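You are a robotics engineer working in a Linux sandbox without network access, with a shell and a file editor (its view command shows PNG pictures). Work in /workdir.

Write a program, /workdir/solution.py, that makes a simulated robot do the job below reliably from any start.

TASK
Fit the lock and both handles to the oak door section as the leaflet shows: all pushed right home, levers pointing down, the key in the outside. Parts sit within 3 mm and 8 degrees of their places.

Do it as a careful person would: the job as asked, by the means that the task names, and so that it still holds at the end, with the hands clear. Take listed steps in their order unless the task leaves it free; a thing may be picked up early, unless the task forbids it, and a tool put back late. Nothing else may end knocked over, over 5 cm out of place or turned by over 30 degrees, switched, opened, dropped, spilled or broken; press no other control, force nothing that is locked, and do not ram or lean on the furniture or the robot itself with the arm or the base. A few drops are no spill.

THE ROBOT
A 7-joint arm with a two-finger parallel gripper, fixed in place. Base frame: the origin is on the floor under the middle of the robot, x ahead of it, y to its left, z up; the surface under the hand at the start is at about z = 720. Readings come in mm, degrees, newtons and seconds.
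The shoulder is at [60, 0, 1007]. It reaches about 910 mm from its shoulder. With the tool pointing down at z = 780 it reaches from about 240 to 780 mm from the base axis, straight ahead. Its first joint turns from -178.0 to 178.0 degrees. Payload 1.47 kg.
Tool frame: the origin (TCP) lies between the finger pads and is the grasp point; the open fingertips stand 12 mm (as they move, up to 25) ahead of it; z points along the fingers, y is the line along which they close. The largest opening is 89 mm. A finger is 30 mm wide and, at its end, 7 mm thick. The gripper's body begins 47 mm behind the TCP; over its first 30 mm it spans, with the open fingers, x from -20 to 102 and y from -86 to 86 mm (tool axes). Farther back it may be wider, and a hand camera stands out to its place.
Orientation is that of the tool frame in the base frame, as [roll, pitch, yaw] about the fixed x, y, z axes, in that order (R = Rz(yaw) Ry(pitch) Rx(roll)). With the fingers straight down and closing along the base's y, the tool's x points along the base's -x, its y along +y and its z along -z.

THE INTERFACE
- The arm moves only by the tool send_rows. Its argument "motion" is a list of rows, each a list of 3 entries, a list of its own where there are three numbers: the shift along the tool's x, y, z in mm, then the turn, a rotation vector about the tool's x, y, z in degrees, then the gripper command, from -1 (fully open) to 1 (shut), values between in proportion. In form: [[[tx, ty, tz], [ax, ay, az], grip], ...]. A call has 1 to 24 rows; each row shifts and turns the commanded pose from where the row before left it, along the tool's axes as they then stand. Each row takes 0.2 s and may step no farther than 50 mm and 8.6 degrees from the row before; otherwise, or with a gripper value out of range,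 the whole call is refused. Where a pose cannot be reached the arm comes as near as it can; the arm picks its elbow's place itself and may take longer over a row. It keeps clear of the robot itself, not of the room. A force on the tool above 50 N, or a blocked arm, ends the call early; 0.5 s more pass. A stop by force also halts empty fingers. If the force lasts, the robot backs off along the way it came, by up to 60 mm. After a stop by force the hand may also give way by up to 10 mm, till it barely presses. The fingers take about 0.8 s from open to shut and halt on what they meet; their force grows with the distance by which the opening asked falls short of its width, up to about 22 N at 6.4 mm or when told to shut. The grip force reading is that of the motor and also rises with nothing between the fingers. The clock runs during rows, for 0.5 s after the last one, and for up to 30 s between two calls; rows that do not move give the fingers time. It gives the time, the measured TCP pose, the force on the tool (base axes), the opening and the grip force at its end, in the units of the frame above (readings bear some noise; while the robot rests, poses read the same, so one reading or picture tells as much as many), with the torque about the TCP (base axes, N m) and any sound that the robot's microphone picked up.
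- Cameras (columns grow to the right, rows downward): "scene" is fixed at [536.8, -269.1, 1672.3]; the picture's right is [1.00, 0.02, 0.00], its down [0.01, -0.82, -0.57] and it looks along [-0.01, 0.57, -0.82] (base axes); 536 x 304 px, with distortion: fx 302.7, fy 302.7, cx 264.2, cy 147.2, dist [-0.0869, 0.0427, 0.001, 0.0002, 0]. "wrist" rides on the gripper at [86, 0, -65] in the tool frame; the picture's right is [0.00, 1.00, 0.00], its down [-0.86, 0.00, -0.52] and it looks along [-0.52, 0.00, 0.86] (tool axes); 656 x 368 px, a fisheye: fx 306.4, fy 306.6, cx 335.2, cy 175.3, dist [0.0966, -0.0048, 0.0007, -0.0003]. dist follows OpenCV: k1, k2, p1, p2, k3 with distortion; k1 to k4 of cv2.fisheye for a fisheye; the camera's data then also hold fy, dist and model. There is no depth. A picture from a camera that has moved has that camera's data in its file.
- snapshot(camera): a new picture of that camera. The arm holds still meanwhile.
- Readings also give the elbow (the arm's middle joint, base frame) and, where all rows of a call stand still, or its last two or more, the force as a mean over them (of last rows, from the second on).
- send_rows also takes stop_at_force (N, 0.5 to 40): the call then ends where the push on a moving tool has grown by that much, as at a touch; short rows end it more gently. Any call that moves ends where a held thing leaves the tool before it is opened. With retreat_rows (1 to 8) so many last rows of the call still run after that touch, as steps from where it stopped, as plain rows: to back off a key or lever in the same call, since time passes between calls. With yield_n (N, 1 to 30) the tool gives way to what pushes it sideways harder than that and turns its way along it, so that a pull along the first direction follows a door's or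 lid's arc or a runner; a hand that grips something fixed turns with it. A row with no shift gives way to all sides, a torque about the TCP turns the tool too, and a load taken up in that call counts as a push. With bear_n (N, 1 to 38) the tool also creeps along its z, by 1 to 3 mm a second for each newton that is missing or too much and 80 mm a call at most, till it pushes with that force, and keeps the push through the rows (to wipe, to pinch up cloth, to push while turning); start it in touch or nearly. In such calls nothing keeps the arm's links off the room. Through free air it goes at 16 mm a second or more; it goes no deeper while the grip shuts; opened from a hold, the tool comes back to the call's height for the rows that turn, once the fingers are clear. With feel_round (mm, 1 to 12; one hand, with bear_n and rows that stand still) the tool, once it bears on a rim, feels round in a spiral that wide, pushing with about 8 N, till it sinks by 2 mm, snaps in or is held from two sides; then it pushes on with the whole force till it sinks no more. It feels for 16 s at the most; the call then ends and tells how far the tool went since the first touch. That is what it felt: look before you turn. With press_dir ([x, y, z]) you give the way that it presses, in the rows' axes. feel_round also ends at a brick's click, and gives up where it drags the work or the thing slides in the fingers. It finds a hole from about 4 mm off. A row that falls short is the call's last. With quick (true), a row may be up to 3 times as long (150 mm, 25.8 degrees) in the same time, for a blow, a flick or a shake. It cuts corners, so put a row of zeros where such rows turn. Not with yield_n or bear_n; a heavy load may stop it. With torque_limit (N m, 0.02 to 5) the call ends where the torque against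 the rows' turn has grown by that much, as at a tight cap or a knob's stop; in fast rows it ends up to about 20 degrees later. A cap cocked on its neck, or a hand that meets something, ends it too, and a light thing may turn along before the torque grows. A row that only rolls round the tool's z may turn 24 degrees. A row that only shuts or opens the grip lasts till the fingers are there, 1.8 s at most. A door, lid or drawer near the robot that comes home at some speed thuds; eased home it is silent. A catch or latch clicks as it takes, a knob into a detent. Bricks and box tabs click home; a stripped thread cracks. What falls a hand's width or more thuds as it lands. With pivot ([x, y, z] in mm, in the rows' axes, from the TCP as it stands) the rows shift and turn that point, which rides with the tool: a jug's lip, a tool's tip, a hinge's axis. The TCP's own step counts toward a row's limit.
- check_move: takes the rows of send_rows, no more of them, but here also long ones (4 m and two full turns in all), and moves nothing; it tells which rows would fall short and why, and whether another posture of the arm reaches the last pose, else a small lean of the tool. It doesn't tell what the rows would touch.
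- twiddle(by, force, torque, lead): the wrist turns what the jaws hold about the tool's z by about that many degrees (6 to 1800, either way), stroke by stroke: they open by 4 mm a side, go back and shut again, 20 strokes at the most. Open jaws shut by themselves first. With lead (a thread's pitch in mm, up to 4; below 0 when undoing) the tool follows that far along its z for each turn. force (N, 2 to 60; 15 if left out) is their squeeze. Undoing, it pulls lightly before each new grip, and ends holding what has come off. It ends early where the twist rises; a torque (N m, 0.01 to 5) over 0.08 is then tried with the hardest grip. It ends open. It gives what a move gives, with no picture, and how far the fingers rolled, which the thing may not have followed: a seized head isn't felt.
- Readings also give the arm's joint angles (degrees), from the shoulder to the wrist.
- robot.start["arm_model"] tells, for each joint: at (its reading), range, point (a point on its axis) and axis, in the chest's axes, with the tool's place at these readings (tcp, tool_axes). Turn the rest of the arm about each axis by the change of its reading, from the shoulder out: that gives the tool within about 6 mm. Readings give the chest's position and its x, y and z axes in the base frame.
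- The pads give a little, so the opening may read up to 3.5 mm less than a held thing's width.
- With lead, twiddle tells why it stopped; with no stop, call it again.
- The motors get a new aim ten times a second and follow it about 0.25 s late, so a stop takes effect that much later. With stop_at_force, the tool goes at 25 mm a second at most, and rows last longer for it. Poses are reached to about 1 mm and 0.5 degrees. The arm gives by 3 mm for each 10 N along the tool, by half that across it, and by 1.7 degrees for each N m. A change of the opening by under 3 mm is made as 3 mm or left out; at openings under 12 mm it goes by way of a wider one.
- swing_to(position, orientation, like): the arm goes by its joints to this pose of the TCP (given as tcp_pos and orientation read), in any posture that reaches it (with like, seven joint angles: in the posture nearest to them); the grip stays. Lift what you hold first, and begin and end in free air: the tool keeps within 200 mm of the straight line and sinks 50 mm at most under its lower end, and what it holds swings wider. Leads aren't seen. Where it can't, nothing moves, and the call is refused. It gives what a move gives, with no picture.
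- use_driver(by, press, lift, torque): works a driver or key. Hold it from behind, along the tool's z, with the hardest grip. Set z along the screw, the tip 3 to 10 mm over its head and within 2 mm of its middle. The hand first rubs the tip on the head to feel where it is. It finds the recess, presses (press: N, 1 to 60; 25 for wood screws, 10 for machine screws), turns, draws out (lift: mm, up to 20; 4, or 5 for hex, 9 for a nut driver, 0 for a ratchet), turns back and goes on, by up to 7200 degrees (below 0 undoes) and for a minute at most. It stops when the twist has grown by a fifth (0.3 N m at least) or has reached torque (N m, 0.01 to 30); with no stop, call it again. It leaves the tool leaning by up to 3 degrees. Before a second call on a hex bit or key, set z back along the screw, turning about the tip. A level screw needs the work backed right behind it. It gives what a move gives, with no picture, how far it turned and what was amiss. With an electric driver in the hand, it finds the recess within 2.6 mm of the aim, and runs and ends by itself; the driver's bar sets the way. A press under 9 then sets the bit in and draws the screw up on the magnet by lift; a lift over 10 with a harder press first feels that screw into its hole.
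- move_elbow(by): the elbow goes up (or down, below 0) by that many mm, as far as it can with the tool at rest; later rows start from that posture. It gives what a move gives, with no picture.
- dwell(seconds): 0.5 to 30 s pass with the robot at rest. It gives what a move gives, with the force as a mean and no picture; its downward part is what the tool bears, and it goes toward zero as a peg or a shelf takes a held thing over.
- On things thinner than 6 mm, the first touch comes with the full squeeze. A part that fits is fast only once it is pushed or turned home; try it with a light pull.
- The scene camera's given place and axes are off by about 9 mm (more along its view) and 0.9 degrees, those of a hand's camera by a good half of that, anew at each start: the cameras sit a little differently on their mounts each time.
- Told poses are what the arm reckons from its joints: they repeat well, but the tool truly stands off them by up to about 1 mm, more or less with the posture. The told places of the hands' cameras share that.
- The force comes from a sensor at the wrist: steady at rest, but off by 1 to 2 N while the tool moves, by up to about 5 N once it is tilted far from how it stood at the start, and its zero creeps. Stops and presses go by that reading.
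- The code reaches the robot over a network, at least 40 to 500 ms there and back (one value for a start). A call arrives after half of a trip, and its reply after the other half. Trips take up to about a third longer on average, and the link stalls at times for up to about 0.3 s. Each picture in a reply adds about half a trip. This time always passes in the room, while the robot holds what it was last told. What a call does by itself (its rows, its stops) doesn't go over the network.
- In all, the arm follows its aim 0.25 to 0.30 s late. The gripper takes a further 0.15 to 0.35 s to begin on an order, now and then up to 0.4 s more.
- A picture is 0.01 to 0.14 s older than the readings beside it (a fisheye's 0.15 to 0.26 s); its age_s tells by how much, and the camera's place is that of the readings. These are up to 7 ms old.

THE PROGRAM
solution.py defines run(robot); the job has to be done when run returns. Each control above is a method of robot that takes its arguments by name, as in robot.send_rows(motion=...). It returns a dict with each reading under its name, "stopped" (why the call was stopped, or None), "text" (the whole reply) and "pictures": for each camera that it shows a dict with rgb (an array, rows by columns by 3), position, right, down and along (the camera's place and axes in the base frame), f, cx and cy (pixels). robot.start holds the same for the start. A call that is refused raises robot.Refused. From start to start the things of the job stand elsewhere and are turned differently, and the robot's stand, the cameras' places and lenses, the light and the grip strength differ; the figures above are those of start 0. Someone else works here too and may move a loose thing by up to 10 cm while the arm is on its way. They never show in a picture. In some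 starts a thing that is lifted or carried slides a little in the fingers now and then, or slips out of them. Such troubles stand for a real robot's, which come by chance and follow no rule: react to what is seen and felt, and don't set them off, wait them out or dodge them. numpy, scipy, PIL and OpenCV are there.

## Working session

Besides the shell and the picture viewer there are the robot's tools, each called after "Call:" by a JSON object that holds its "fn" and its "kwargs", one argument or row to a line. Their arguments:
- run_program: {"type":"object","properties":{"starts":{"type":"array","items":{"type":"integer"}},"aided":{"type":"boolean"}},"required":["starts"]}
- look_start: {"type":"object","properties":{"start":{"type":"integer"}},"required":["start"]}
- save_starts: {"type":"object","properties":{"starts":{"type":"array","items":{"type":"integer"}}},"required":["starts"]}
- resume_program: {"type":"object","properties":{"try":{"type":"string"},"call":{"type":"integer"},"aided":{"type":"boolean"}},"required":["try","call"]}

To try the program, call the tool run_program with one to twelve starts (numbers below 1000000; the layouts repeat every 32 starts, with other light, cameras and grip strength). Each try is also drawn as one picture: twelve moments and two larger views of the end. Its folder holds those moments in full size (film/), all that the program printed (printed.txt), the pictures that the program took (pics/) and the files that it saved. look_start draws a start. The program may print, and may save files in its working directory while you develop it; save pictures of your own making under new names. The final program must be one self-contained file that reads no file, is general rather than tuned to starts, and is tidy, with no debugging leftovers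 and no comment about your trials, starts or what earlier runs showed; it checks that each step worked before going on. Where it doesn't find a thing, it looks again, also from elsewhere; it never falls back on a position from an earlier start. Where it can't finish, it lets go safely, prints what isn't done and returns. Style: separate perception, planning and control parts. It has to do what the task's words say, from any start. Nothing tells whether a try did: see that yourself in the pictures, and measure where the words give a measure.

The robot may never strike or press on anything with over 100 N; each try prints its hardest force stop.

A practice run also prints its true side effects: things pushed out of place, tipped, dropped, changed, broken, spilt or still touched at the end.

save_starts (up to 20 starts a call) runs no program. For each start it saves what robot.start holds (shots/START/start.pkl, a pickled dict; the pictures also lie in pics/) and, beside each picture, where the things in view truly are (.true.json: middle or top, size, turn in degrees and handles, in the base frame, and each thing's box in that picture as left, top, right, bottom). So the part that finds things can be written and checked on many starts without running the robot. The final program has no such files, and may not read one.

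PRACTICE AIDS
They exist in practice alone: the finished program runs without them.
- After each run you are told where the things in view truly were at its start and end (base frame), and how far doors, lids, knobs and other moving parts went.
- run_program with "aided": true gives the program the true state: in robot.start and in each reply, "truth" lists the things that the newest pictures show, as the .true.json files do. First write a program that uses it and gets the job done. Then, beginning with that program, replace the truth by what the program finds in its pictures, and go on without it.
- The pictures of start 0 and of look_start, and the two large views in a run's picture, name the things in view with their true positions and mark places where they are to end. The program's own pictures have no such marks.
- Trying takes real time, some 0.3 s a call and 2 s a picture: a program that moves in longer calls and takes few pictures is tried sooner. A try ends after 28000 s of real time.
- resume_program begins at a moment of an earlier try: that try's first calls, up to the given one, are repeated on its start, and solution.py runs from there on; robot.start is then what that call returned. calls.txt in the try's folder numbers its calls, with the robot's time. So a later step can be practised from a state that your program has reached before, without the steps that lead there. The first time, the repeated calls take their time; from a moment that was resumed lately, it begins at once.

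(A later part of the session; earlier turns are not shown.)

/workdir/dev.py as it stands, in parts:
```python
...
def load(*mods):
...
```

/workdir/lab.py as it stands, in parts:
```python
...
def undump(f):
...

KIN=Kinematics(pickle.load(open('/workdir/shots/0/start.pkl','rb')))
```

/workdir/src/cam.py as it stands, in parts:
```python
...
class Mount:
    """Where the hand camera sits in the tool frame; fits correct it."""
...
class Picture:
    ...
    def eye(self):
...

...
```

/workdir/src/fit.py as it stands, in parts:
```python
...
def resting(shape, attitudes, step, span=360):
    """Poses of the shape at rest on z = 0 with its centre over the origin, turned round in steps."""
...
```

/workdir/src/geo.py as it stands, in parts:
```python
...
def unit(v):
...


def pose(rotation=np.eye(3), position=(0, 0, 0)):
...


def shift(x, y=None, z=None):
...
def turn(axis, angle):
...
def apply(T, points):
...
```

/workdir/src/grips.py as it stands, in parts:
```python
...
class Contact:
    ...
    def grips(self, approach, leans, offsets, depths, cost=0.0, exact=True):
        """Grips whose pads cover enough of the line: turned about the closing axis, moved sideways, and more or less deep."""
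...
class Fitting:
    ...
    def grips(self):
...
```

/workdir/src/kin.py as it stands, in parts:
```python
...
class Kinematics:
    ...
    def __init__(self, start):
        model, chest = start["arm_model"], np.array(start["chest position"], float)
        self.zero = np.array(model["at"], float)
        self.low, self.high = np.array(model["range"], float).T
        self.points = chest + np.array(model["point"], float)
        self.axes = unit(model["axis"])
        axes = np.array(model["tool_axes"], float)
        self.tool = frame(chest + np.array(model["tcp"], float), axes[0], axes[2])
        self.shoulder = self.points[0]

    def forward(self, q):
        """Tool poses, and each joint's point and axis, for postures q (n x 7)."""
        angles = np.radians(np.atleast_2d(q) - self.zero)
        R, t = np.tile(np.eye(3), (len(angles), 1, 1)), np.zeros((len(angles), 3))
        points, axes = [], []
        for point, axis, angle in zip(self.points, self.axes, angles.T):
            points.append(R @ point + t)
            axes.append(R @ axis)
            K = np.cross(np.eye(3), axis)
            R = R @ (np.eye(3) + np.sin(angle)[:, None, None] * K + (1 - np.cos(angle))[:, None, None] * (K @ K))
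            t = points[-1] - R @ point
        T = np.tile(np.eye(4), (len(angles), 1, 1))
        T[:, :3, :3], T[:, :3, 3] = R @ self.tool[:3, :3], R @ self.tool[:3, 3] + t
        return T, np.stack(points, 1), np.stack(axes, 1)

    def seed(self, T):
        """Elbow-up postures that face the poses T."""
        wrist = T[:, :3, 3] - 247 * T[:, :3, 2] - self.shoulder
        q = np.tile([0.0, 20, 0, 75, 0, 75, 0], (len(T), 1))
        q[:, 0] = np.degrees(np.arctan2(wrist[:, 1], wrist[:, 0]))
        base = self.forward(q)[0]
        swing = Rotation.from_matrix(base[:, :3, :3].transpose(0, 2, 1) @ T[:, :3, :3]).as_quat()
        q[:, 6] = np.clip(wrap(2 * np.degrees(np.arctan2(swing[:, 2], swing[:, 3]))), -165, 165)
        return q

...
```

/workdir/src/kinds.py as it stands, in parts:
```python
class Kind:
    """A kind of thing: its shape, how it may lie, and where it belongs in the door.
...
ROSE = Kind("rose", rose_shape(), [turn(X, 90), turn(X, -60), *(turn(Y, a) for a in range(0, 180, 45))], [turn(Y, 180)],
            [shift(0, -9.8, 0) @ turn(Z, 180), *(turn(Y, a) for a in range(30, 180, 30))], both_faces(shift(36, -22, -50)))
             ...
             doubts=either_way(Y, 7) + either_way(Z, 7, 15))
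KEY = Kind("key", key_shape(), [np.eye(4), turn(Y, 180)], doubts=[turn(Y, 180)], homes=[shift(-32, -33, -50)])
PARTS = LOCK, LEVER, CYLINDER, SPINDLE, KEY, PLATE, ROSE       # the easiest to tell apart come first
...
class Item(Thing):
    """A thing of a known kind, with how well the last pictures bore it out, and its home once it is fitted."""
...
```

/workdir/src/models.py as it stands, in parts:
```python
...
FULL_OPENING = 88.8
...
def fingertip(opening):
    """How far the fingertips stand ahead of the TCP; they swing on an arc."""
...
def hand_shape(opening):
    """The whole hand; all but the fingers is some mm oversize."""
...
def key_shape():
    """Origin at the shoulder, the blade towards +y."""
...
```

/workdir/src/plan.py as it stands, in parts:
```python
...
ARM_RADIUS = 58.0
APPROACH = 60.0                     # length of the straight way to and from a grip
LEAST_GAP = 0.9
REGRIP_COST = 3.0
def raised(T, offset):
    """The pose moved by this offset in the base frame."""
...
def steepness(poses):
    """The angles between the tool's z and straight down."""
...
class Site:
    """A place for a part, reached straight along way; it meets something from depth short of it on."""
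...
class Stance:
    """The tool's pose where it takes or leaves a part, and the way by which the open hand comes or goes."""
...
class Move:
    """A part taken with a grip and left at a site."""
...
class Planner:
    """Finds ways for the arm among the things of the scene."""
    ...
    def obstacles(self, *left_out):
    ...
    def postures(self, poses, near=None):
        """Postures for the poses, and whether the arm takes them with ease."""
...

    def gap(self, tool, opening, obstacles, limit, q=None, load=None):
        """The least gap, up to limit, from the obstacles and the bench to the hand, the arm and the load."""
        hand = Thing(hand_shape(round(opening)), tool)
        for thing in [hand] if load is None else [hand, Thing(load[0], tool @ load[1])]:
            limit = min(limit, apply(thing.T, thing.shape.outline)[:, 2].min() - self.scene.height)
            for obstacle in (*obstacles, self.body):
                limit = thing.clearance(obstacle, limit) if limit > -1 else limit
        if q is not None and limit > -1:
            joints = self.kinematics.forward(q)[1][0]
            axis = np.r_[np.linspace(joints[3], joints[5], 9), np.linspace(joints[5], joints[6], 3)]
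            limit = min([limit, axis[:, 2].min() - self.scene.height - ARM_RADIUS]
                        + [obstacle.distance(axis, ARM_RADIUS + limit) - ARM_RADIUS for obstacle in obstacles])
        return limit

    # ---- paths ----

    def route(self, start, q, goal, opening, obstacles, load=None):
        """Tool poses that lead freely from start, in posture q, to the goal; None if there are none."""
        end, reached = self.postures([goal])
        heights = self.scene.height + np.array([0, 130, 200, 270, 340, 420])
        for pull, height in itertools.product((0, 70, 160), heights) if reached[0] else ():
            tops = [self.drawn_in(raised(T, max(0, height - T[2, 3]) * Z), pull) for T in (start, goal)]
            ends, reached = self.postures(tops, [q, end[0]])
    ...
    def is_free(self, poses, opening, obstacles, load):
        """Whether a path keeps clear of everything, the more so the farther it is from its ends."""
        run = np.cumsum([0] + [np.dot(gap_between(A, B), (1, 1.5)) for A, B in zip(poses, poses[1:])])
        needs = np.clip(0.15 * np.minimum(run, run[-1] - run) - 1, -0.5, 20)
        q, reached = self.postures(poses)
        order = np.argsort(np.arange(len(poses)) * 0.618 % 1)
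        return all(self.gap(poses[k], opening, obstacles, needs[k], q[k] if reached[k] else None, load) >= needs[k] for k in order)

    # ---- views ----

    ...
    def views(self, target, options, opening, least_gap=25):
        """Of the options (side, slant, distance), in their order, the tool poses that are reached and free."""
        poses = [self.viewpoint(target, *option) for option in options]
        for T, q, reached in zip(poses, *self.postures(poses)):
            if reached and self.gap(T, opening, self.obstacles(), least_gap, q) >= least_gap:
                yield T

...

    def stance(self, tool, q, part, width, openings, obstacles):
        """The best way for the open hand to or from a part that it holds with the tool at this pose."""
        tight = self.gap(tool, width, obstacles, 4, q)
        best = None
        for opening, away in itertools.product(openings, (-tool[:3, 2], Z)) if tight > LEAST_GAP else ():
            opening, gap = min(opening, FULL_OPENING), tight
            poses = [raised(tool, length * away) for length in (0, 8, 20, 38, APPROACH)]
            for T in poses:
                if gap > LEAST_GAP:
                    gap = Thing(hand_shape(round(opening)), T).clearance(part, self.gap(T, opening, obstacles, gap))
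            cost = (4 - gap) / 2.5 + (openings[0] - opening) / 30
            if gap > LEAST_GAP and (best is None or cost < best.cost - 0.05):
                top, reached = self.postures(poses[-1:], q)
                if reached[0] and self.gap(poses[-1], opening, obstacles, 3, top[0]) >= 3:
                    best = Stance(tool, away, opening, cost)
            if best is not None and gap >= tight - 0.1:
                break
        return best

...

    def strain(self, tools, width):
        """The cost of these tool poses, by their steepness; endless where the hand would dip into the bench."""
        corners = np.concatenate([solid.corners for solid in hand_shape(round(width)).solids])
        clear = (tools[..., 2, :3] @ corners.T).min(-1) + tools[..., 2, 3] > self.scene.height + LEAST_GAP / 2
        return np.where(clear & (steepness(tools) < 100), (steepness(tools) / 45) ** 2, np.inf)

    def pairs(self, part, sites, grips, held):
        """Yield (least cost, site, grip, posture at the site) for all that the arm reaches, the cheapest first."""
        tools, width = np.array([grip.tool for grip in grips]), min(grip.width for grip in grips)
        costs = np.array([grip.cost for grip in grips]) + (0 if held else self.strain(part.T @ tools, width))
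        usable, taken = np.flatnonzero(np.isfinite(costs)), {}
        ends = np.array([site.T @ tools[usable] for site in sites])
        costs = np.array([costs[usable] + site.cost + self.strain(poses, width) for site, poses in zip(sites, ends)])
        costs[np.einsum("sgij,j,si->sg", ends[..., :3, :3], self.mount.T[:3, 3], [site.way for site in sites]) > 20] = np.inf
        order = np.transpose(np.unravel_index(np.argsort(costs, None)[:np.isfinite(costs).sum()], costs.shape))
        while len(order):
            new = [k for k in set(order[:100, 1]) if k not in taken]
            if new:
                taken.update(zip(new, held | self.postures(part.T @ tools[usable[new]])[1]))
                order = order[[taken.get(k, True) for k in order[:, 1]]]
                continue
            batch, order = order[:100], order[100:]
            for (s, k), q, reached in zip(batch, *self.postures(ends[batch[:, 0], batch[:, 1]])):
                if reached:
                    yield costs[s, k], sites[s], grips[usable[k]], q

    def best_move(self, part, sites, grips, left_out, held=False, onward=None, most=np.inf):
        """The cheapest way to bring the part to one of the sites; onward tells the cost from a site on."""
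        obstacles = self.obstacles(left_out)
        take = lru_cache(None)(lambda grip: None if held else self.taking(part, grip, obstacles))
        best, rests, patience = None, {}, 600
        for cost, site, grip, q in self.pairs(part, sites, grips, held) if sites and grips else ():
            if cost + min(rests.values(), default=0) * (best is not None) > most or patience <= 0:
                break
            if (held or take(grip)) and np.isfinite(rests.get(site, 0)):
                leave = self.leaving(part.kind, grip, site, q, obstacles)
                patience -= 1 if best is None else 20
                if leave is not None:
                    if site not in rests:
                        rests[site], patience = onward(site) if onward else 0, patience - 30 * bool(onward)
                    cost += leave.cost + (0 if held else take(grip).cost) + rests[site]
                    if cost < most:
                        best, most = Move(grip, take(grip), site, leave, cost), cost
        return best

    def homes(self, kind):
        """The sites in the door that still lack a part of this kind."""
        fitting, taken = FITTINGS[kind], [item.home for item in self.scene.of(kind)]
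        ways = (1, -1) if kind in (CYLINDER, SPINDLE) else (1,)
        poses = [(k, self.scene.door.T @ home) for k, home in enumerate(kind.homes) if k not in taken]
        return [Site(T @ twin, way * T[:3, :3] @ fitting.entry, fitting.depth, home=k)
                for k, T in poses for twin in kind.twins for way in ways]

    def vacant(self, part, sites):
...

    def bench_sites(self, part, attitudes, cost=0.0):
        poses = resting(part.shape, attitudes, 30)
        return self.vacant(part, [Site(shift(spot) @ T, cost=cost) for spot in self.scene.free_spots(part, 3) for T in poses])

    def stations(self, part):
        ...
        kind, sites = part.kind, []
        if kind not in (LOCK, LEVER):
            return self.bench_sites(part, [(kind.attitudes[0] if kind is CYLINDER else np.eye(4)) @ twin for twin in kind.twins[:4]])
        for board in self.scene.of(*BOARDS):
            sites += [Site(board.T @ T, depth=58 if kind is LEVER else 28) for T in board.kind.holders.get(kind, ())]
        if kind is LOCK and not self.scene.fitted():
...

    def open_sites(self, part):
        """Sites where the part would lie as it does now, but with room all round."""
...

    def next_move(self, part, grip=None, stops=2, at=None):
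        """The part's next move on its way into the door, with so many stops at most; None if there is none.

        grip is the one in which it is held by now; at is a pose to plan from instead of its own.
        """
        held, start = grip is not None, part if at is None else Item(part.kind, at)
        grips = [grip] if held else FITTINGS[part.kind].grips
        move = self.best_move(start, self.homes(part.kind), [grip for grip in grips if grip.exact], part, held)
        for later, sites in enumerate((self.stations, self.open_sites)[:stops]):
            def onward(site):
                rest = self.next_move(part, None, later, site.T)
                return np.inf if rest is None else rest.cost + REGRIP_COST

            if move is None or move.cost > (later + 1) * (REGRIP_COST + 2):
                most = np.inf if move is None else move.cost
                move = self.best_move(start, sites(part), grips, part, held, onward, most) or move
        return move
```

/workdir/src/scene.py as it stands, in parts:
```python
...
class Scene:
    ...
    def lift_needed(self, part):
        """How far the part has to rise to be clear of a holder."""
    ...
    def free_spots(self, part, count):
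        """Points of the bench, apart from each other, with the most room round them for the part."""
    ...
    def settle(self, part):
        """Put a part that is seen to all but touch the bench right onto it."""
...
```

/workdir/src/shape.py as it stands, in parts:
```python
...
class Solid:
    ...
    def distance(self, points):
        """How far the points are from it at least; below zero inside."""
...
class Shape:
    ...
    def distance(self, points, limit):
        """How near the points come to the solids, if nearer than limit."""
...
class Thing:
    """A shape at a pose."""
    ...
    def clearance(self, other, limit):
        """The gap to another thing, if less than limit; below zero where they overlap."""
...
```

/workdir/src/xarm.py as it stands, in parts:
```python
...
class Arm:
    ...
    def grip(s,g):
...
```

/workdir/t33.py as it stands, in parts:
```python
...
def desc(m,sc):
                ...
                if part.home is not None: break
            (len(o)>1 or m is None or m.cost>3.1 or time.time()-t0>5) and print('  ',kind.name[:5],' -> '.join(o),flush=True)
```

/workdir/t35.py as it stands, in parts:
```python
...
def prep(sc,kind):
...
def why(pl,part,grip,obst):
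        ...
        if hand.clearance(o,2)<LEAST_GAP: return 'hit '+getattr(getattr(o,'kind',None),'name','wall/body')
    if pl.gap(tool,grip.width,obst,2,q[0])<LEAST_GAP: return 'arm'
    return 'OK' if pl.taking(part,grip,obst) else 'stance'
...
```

```bash
cd /workdir && export OMP_NUM_THREADS=1; python3 - <<'EOF'
s=open('src/plan.py').read()
a=s.index('    def strain('); b=s.index('    def pairs(')
s=s[:a]+'''    def strain(self, tools, widths):
        """The cost of these tool poses, by their steepness; endless where the hand would dip into the bench."""
        up, corners = tools[:, 2, :3], np.concatenate([solid.corners for solid in hand_shape(0).solids[6:]])
        tips = up[:, 2] * fingertip(widths) - np.abs(up[:, 0]) * PAD_HALF - np.abs(up[:, 1]) * (widths / 2 + 7.5)
        clear = tools[:, 2, 3] + np.minimum(tips, (up @ corners.T).min(1)) > self.scene.height + LEAST_GAP
        return np.where(clear & (steepness(tools) < 100), (steepness(tools) / 45) ** 2, np.inf)

'''+s[b:]
s=s.replace("tools, width = np.array([grip.tool for grip in grips]), min(grip.width for grip in grips)","tools, widths = np.array([grip.tool for grip in grips]), np.array([grip.width for grip in grips])")
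s=s.replace("self.strain(part.T @ tools, width))","self.strain(part.T @ tools, widths))").replace("self.strain(poses, width) for","self.strain(poses, widths[usable]) for")
open('src/plan.py','w').write(s)
s=open('src/kinds.py').read()
s=s.replace('''KEY = Kind("key", key_shape(), [np.eye(4), turn(Y, 180)], doubts=[turn(Y, 180)], homes=''','''KEY = Kind("key", key_shape(), twins=[turn(Y, 180)], homes=''')
open('src/kinds.py','w').write(s)
EOF
cat > t38.py <<'EOF'
from t35 import *
import cProfile,pstats
from t33 import desc
sc,M=undump(f'runs/019_start3/scene.pkl'); pl=Planner(KIN,Mount(M),sc); prep(sc,ROSE); [sc.settle(p) for p in sc.of(*PARTS)]
part=[p for p in sc.of(ROSE) if p.T[2,1]>0.9][0]
gs=FITTINGS[ROSE].grips
res=[(why(pl,part,g,pl.obstacles(part)),int(round(steepness(part.T@g.tool)/6)*6)) for g in gs]
print(len(gs),sorted(Counter(r for r in res if r[0] not in('steep','bench')).items()))
pr=cProfile.Profile(); pr.enable(); m=pl.next_move(part); pr.disable(); print(desc(m,sc))
pstats.Stats(pr).sort_stats('cumtime').print_stats(14)
EOF
python3 t38.py | cut -c1-220 | grep -v '^$'; grep -h -i "lever\|lift" runs/01[0-4]_start0/printed.txt | head -20
```

```text
5184 [(('OK', 0), 36), (('OK', 12), 16), (('OK', 18), 28), (('OK', 24), 42), (('OK', 30), 40), (('OK', 36), 20), (('ease', 12), 40), (('ease', 18), 4), (('ease', 24), 20), (('ease', 30), 20), (('ease', 36), 8), (('hit do
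st[230.  80.  10.] c15.6 g0.6 take 1/-146 1.2 leave 0/-42 1.1 sh0
         104666806 function calls (104666722 primitive calls) in 86.801 seconds
   Ordered by: cumulative time
   List reduced from 224 to 14 due to restriction <14>
   ncalls  tottime  percall  cumtime  percall filename:lineno(function)
     29/1    0.007    0.000   86.801   86.801 <string>:1354(next_move)
     42/3    0.032    0.001   86.718   28.906 <string>:1303(best_move)
    28/11    0.000    0.000   83.151    7.559 <string>:1363(onward)
     3074    0.007    0.000   71.774    0.023 <string>:1306(<lambda>)
     3074    0.033    0.000   71.767    0.023 <string>:1255(taking)
     4982    0.060    0.000   56.333    0.011 <string>:1154(postures)
     4982    4.995    0.001   56.263    0.011 <string>:951(inverse)
    90672   11.327    0.000   40.042    0.000 <string>:926(forward)
    29982    0.280    0.000   27.148    0.001 <string>:1159(gap)
     3877    0.066    0.000   25.211    0.007 <string>:1236(stance)
   328596    0.771    0.000   24.655    0.000 <string>:259(clearance)
   289928    0.280    0.000   20.168    0.000 <string>:256(distance)
rbefore ['square s [ 36.1   1.3 -50.1] y136.0 t0', 'lever ro [ 36.1 -56.7 -46.1] y-45.0 t1']
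rmid ['square s [ 36.1   4.1 -50.1] y135.0 t2', 'lever ro [ 36.1 -36.9 -46.1] y-45.0 t1']
rin ['square s [ 36.1   4.1 -50.1] y135.0 t1', 'lever ro [ 35.4 -33.4 -47.1] y-45.0 t8']
rrel ['square s [ 36.1   4.1 -50.1] y135.0 t2', 'lever ro [ 36.8 -34.8 -53.1] y-45.0 t4']
[{'name': 'steel lever', 'centre': [226.0, 366.0, 730.0], 'size': [58.0, 19.0, 124.0], 'yaw': 128.0, 'tilt': 86, 'foot_top_z': [712.0, 749.0]}, {'name': 'steel lever', 'centre': [607.0, 28.0, 853.0], 'size': [58.0, 19.0, 124.0], 'yaw': 165.0, 'tilt': 0, 'foot_top_z': [791.0, 915.0]}] [589.76767064  31.91898119 843.6       ]
```

```bash
cd /workdir && export OMP_NUM_THREADS=1; python3 - <<'EOF'
s=open('src/kin.py').read()
s=s.replace('''        self.axes = unit(model["axis"])
''','''        self.axes = unit(model["axis"])
        self.crosses = np.array([np.cross(np.eye(3), axis) for axis in self.axes])
''')
a=s.index('        angles = np.radians(np.atleast_2d'); b=s.index('    def seed')
s=s[:a]+'''        angles = np.radians(np.atleast_2d(q) - self.zero).T[..., None, None]
        steps = np.tile(np.eye(4), (*angles.shape[:2], 1, 1))
        steps[..., :3, :3] += np.sin(angles) * self.crosses[:, None] + (1 - np.cos(angles)) * (self.crosses @ self.crosses)[:, None]
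        steps[..., :3, 3] = self.points[:, None] - np.einsum("jnab,jb->jna", steps[..., :3, :3], self.points)
        chain = np.array(list(itertools.accumulate(steps, np.matmul)))
        points, axes = (np.einsum("jnab,jb->nja", chain[..., :3, :3], vectors) for vectors in (self.points, self.axes))
        return chain[-1] @ self.tool, points + chain[..., :3, 3].swapaxes(0, 1), axes

'''+s[b:]
open('src/kin.py','w').write(s)
s=open('src/plan.py').read()
a=s.index('    def stance('); b=s.index('    def strain(')
s=s[:a]+'''    def stance(self, tool, part, width, openings, obstacles):
        """The best way for the open hand to or from a part that it holds with the tool at this pose."""
        tight, best = self.gap(tool, width, obstacles, 4), None
        for opening, away in itertools.product(openings, (-tool[:3, 2], Z)) if tight > LEAST_GAP else ():
            opening, gap = min(opening, FULL_OPENING), tight
            poses = [raised(tool, length * away) for length in (0, 8, 20, 38, APPROACH)]
            for T in poses:
                if gap > LEAST_GAP:
                    gap = Thing(hand_shape(round(opening)), T).clearance(part, self.gap(T, opening, obstacles, gap))
            cost = (4 - gap) / 2.5 + (openings[0] - opening) / 30
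            if gap > LEAST_GAP and (best is None or cost < best.cost - 0.05) and self.arm_is_free(poses[::4], obstacles):
                best = Stance(tool, away, opening, cost)
            if best is not None and gap >= tight - 0.1:
                break
        return best

    def taking(self, part, grip, obstacles):
        tool = part.T @ grip.tool
        way_up = [raised(tool, share * self.scene.lift_needed(part) * Z) for share in (0.3, 0.6, 1)]
        stance = self.stance(tool, part, grip.width, (grip.width + 16, grip.width + 9), obstacles)
        free = stance and all(self.gap(T, grip.width, obstacles, 1) >= 1 for T in way_up) and self.arm_is_free(way_up[-1:], obstacles)
        return stance if free else None

    def leaving(self, kind, grip, site, obstacles):
        most_short = FITTINGS[kind].most_short if site.home is not None else 0
        for short in np.arange(max(0, most_short - 24), most_short + 0.1, 1.0):
            T = raised(site.T, -short * site.way)
            if short == most_short or self.gap(T @ grip.tool, grip.width, obstacles, 1.5) >= 1.5:
                break
        stance = self.stance(T @ grip.tool, Thing(kind.shape, T), grip.width, (grip.width + 9,), obstacles)
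        way_in = [raised(site.T @ grip.tool, -length * site.way) for length in np.linspace(short + 4, site.depth + 20, 4)]
        if stance is None or any(self.gap(T, grip.width, obstacles, 1) < 1 for T in way_in) or not self.arm_is_free(way_in[-1:], obstacles):
            return None
        stance.short, stance.cost = short, stance.cost + short / max(most_short, 1)
        return stance

'''+s[b:]
a=s.index('    def gap('); b=s.index('    # ---- paths')
s=s[:a]+'''    def gap(self, tool, opening, obstacles, limit, load=None):
        """The least gap, up to limit, from the obstacles and the bench to the hand and its load."""
        hand = Thing(hand_shape(round(opening)), tool)
        for thing in [hand] if load is None else [hand, Thing(load[0], tool @ load[1])]:
            limit = min(limit, apply(thing.T, thing.shape.outline)[:, 2].min() - self.scene.height)
            for obstacle in (*obstacles, self.body):
                limit = thing.clearance(obstacle, limit) if limit > -1 else limit
        return limit

    def arm_gap(self, q, obstacles, limit):
        """The least gap, up to limit, from the obstacles and the bench to the forearm in these postures."""
        joints = self.kinematics.forward(q)[1].swapaxes(0, 1)
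        axis = np.r_[np.linspace(joints[3], joints[5], 9), np.linspace(joints[5], joints[6], 3)].reshape(-1, 3)
        return min([axis[:, 2].min() - self.scene.height] + [obstacle.distance(axis, ARM_RADIUS + limit) for obstacle in obstacles]) - ARM_RADIUS

    def arm_is_free(self, poses, obstacles, least_gap=5):
        q, reached = self.postures(poses)
        return reached.all() and self.arm_gap(q, obstacles, least_gap) >= least_gap

'''+s[b:]
s=s.replace('''        q, reached = self.postures(poses)
        order = np.argsort(np.arange(len(poses)) * 0.618 % 1)
        return all(self.gap(poses[k], opening, obstacles, needs[k], q[k] if reached[k] else None, load) >= needs[k] for k in order)
''','''        q, reached = self.postures(poses)
        order = np.argsort(np.arange(len(poses)) * 0.618 % 1)
        return (self.arm_gap(q[reached], obstacles, 4) >= 4
                and all(self.gap(poses[k], opening, obstacles, needs[k], load) >= needs[k] for k in order))
''')
s=s.replace('''            if reached and self.gap(T, opening, self.obstacles(), least_gap, q) >= least_gap:''','''            if reached and self.arm_gap(q, self.obstacles(), self.gap(T, opening, self.obstacles(), least_gap)) >= least_gap:''')
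s=s.replace("return min([axis[:, 2].min() - self.scene.height] + [obstacle.distance(axis, ARM_RADIUS + limit) for obstacle in obstacles]) - ARM_RADIUS",
"gaps = [obstacle.distance(axis, ARM_RADIUS + limit + 1) for obstacle in obstacles]\n        return min(limit, min([axis[:, 2].min() - self.scene.height, *gaps]) - ARM_RADIUS)")
s=s.replace('''        """Yield (least cost, site, grip, posture at the site) for all that the arm reaches, the cheapest first."""''','''        """Yield (least cost, site, grip) for all that the arm reaches, the cheapest first."""''')
s=s.replace('''            for (s, k), q, reached in zip(batch, *self.postures(ends[batch[:, 0], batch[:, 1]])):
                if reached:
                    yield costs[s, k], sites[s], grips[usable[k]], q
''','''            for s, k in batch[self.postures(ends[batch[:, 0], batch[:, 1]])[1]]:
                yield costs[s, k], sites[s], grips[usable[k]]
''')
s=s.replace("for cost, site, grip, q in self.pairs","for cost, site, grip in self.pairs").replace("self.leaving(part.kind, grip, site, q, obstacles)","self.leaving(part.kind, grip, site, obstacles)")
s=s.replace('''        if kind not in (LOCK, LEVER):
            return self.bench_sites(part, [(kind.attitudes[0] if kind is CYLINDER else np.eye(4)) @ twin for twin in kind.twins[:4]])
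''','''        if kind in (PLATE, ROSE):
            for roll, twin in itertools.product((0, -25, 25, -45, 45), kind.twins):
                sites += self.bench_sites(part, [turn(Y, roll) @ twin], abs(roll) / 30)
            return sites
        if kind not in (LOCK, LEVER):
            return self.open_sites(part)
''')
s=s.replace('''    def bench_sites(self, part, attitudes, cost=0.0):
        poses = resting(part.shape, attitudes, 30)
        return self.vacant(part, [Site(shift(spot) @ T, cost=cost) for spot in self.scene.free_spots(part, 3) for T in poses])
''','''    def bench_sites(self, part, attitudes):
        """Sites at free spots of the bench; the later spots and attitudes count for less."""
        return self.vacant(part, [Site(shift(spot) @ T, cost=0.1 * n + 0.3 * (k // 2))
                                  for n, spot in enumerate(self.scene.free_spots(part, 3))
                                  for k, attitude in enumerate(attitudes) for T in resting(part.shape, [attitude], 30)])
''')
s=s.replace('''            for roll, twin in itertools.product((0, -25, 25, -45, 45), kind.twins):
                sites += self.bench_sites(part, [turn(Y, roll) @ twin], abs(roll) / 30)
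            return sites
''','''            return self.bench_sites(part, [turn(Y, roll) @ twin for roll in (0, -20, 20, -40, 40) for twin in kind.twins])
''')
open('src/plan.py','w').write(s)
s=open('t35.py').read()
s=s.replace("pl.gap(tool,grip.width,obst,2,q[0])","pl.arm_gap(q[0],obst,2)")
open('t35.py','w').write(s)
EOF
python3 t38.py | cut -c1-220 | grep -v '^$'
```

```text
5184 [(('OK', 0), 36), (('OK', 12), 16), (('OK', 18), 28), (('OK', 24), 42), (('OK', 30), 40), (('OK', 36), 20), (('ease', 12), 40), (('ease', 18), 4), (('ease', 24), 20), (('ease', 30), 20), (('ease', 36), 8), (('hit do
st[231.  79.  25.] c10.8 g1.1 take 36/-156 1.1 leave 54/-33 0.9 sh0
         59110545 function calls (59110425 primitive calls) in 83.516 seconds
   Ordered by: cumulative time
   List reduced from 213 to 14 due to restriction <14>
   ncalls  tottime  percall  cumtime  percall filename:lineno(function)
     42/1    0.012    0.000   83.516   83.516 <string>:1356(next_move)
     56/3    0.047    0.001   83.379   27.793 <string>:1301(best_move)
    41/15    0.000    0.000   75.825    5.055 <string>:1365(onward)
     4459    0.008    0.000   57.888    0.013 <string>:1304(<lambda>)
     4459    0.051    0.000   57.880    0.013 <string>:1255(taking)
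     7631    0.121    0.000   49.416    0.006 <string>:1239(stance)
   542209    1.358    0.000   48.321    0.000 <string>:259(clearance)
    41950    0.322    0.000   45.935    0.001 <string>:1155(gap)
   521418    0.531    0.000   40.080    0.000 <string>:256(distance)
   521418   10.297    0.000   32.397    0.000 <string>:235(distance)
     5135    0.071    0.000   28.293    0.006 <string>:1150(postures)
     5135    5.343    0.001   28.211    0.005 <string>:947(inverse)
     4662    0.015    0.000   22.971    0.005 <string>:1171(arm_is_free)
     3172    0.116    0.000   14.445    0.005 <string>:1262(leaving)
```

```bash
cd /workdir && export OMP_NUM_THREADS=1; python3 - <<'EOF'
s=open('src/plan.py').read()
a=s.index('    def best_move('); b=s.index('    def homes(')
s=s[:a]+'''    def best_move(self, part, sites, grips, obstacles, held, rivals, onward=lambda site: 0):
        """The cheapest of the first few ways to bring the part to one of the sites; onward tells the cost from a site on."""
        take = lru_cache(None)(lambda grip: None if held else self.taking(part, grip, obstacles))
        moves, rests = [], {}
        for _, site, grip in (pairs := itertools.islice(self.pairs(part, sites, grips, held), 2500)):
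            if len(moves) >= rivals or len(rests) > 24:
                break
            if (held or take(grip)) and np.isfinite(rests.get(site, 0)):
                leave = self.leaving(part.kind, grip, site, obstacles)
                if leave and np.isfinite(rests.setdefault(site, rests[site] if site in rests else onward(site))):
                    moves.append(Move(grip, take(grip), site, leave, _ + leave.cost + rests[site] + (0 if held else take(grip).cost)))
        return min(moves, key=lambda move: move.cost, default=None)

'''+s[b:]
s=s.replace("for _, site, grip in (pairs := itertools.islice(self.pairs(part, sites, grips, held), 2500)):","for cost, site, grip in itertools.islice(self.pairs(part, sites, grips, held), 2500) if sites and grips else ():")
s=s.replace('''                if leave and np.isfinite(rests.setdefault(site, rests[site] if site in rests else onward(site))):
                    moves.append(Move(grip, take(grip), site, leave, _ + leave.cost + rests[site] + (0 if held else take(grip).cost)))
''','''                if leave and site not in rests:
                    rests[site] = onward(site)
                if leave and np.isfinite(rests[site]):
                    moves.append(Move(grip, take(grip), site, leave, cost + leave.cost + rests[site] + (0 if held else take(grip).cost)))
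''')
a=s.index('    def next_move(')
s=s[:a]+'''    def next_move(self, part, grip=None, stops=2, at=None):
        """The part's next move on its way into the door, with so many stops at most; None if there is none.

        grip is the one in which it is held by now; at is a pose for a rough plan from there.
        """
        held, start, obstacles = grip is not None, part if at is None else Item(part.kind, at), self.obstacles(part)
        grips, rough = [grip] if held else FITTINGS[part.kind].grips, at is not None
        move = self.best_move(start, self.homes(part.kind), [grip for grip in grips if grip.exact], obstacles, held, 1 if rough else 30)
        for later, sites in enumerate((self.stations, self.open_sites)[:stops]):
            def onward(site):
                rest = self.next_move(part, None, later, site.T)
                return np.inf if rest is None else rest.cost + REGRIP_COST

            if move is None or move.cost > (2 * later + 1) * (REGRIP_COST + 2):
                detour = self.best_move(start, sites(part), grips, obstacles, held, 1 if rough else (8, 2)[later], onward)
                move = min(filter(None, (move, detour)), key=lambda move: move.cost, default=None)
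        return move
'''
open('src/plan.py','w').write(s)
s=open('t33.py').read()
s=s.replace("m.cost>3.1","m.cost>3.6")
open('t33.py','w').write(s)
EOF
(python3 t33.py 020_start11 020_start1 020_start5 020_start2 > o1.txt 2>&1 &) ; timeout 560 python3 t33.py 020_start21 020_start23 020_start25 019_start3 020_start0 > o2.txt 2>&1; cat o1.txt o2.txt
```

```text
020_start11
   lock st[ -0.  35. 197.] c10.1 g0.3 take 6/-37 0.3 leave 0/15 0.0 sh0 [0s] -> HOME0 c5.5 g0.0 take 90/8 0.1 leave 0/-166 1.4 sh11 [0s]
   lever st[-126. -269.  123.] c6.7 g1.0 take 37/-131 0.7 leave 52/137 0.0 sh0 [1s] -> HOME0 c0.0 g0.0 take 0/-136 0.0 leave 0/-68 0.0 sh0 [1s]
   lever st[-126. -269.  123.] c8.9 g1.4 take 33/-37 1.4 leave 59/137 0.8 sh0 [2s] -> HOME1 c0.0 g0.0 take 0/-136 0.0 leave 0/94 0.0 sh0 [1s]
020_start1
   keyho st[-150. -400.   25.] c4.8 g0.0 take 2/-74 0.0 leave 0/-96 0.0 sh0 [2s] -> HOME1 c1.8 g0.0 take 0/84 0.0 leave 0/76 1.8 sh3 [3s]
   rose HOME1 c3.8 g1.0 take 6/-108 0.0 leave 60/59 1.0 sh1 [3s]
   rose st[-151. -400.   25.] c5.6 g0.0 take 16/118 0.8 leave 15/24 0.0 sh0 [5s] -> HOME0 c1.6 g0.0 take 0/-155 0.0 leave 0/-95 1.6 sh3 [2s]
   lever st[-163. -358.    9.] c12.0 g0.1 take 11/172 1.1 leave 0/25 0.4 sh0 [3s] -> st[-111. -173.  123.] c7.2 g1.1 take 45/26 1.0 leave 45/-65 0.0 sh0 [1s] -> HOME1 c0.0 g0.0 take 0/-158 0.0 leave 0/74 0.0 sh0 [1s]
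020_start5
   rose st[-120.  140.   10.] c16.4 g0.8 take 18/117 1.2 leave 15/-104 1.0 sh0 [9s] -> st[ 21. 140.  25.] c10.1 g1.1 take 36/-144 1.0 leave 54/-23 1.0 sh0 [5s] -> HOME1 c1.8 g0.0 take 0/-22 0.2 leave 0/92 1.6 sh3 [4s]
   lever st[-94. 214. 123.] c7.2 g0.9 take 26/76 0.4 leave 59/24 0.8 sh0 [1s] -> HOME0 c0.0 g0.0 take 0/114 0.0 leave 0/-78 0.0 sh0 [1s]
   lever st[-83. 235. 123.] c6.5 g1.2 take 31/18 0.5 leave 52/47 0.0 sh0 [1s] -> HOME1 c0.0 g0.0 take 0/144 0.0 leave 0/89 0.0 sh0 [1s]
020_start2
   rose st[  40. -160.   10.] c18.9 g0.9 take 24/-6 1.1 leave 24/32 1.2 sh0 [7s] -> st[  41. -160.   25.] c11.0 g1.1 take 36/-38 1.2 leave 54/-18 1.1 sh0 [5s] -> HOME0 c1.9 g0.2 take 10/-18 0.0 leave 10/-105 1.6 sh3 [2s]
   lever st[-99. 212. 122.] c6.6 g1.1 take 55/21 0.0 leave 45/-153 0.0 sh0 [2s] -> HOME0 c0.0 g0.0 take 0/117 0.0 leave 0/-102 0.0 sh0 [1s]
   lever st[-177. -317.  124.] c7.2 g0.9 take 30/-14 0.3 leave 59/-32 0.8 sh0 [1s] -> HOME1 c0.0 g0.0 take 0/60 0.0 leave 0/65 0.0 sh0 [1s]
020_start21
   lock st[  0. -35. 196.] c10.3 g0.7 take 6/141 0.0 leave 0/7 0.0 sh0 [1s] -> HOME0 c5.5 g0.0 take 90/14 0.1 leave 0/8 1.4 sh11 [0s]
   rose st[209. 129.  25.] c5.0 g0.0 take 9/-135 0.3 leave 10/53 0.0 sh0 [3s] -> HOME0 c1.6 g0.0 take 0/-126 0.0 leave 0/-78 1.6 sh3 [2s]
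   lever st[281.  88.   9.] c11.3 g0.1 take 2/-81 0.4 leave 0/142 0.3 sh0 [2s] -> st[ -91. -247.  123.] c7.4 g0.2 take 0/-38 0.0 leave 90/-147 0.2 sh0 [1s] -> HOME0 c0.0 g0.0 take 0/-147 0.0 leave 0/-74 0.0 sh0 [1s]
   lever st[249. 200.   9.] c10.6 g0.1 take 5/-71 0.0 leave 0/-68 0.3 sh0 [2s] -> st[-125. -191.  123.] c7.3 g1.0 take 38/111 1.2 leave 52/-148 0.0 sh0 [1s] -> HOME1 c0.0 g0.0 take 0/-57 0.0 leave 0/88 0.0 sh0 [1s]
020_start23
   rose st[-191. -411.   25.] c4.6 g0.0 take 0/-47 0.0 leave 0/97 0.0 sh0 [2s] -> HOME0 c1.6 g0.0 take 0/-82 0.0 leave 0/-85 1.6 sh3 [3s]
   lever NONE [4s]
   lever st[-74. 290. 123.] c7.6 g0.9 take 32/-21 0.6 leave 59/113 0.8 sh0 [1s] -> HOME0 c0.0 g0.0 take 0/-160 0.0 leave 0/-81 0.0 sh0 [1s]
020_start25
   rose st[  30. -140.   10.] c16.0 g0.6 take 4/-83 1.1 leave 0/-66 1.1 sh0 [13s] -> st[221. 119.  25.] c9.9 g1.1 take 36/4 1.1 leave 54/-28 0.9 sh0 [9s] -> HOME0 c1.6 g0.0 take 0/-26 0.0 leave 0/-67 1.6 sh3 [4s]
   lever st[289. 193.   9.] c10.6 g0.1 take 4/-39 0.0 leave 0/-90 0.2 sh0 [2s] -> st[-120. -319.  124.] c7.2 g1.0 take 38/89 1.1 leave 52/76 0.0 sh0 [1s] -> HOME0 c0.0 g0.0 take 0/164 0.0 leave 0/-63 0.0 sh0 [1s]
   lever st[-120. -319.  124.] c8.7 g1.6 take 33/28 1.0 leave 59/84 0.8 sh0 [3s] -> HOME1 c0.0 g0.0 take 0/164 0.0 leave 0/101 0.0 sh0 [1s]
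019_start3
   rose st[231.  79.  25.] c10.8 g1.1 take 36/-156 1.1 leave 54/-33 0.9 sh0 [13s] -> HOME1 c1.8 g0.0 take 20/-32 0.0 leave 0/92 1.6 sh3 [3s]
   lever st[301.  58.   9.] c11.0 g0.1 take 0/117 0.2 leave 0/145 0.2 sh0 [2s] -> st[-136.  240.  123.] c7.4 g0.2 take 0/-35 0.0 leave 90/-127 0.2 sh0 [1s] -> HOME0 c0.0 g0.0 take 0/5 0.0 leave 0/-74 0.0 sh0 [1s]
   lever st[330. 111.   9.] c10.8 g0.1 take 6/-56 0.0 leave 0/24 0.2 sh0 [2s] -> st[-136.  240.  123.] c7.4 g0.2 take 0/24 0.0 leave 90/-127 0.2 sh0 [1s] -> HOME1 c0.0 g0.0 take 0/5 0.0 leave 0/88 0.0 sh0 [1s]
020_start0
   lever st[-11. 236. 123.] c7.2 g1.0 take 38/-112 1.1 leave 52/41 0.0 sh0 [1s] -> HOME0 c0.0 g0.0 take 0/130 0.0 leave 0/-77 0.0 sh0 [1s]
   lever st[-11. 236. 123.] c6.3 g1.0 take 36/-19 0.3 leave 52/41 0.0 sh0 [1s] -> HOME1 c0.0 g0.0 take 0/130 0.0 leave 0/89 0.0 sh0 [1s]
```

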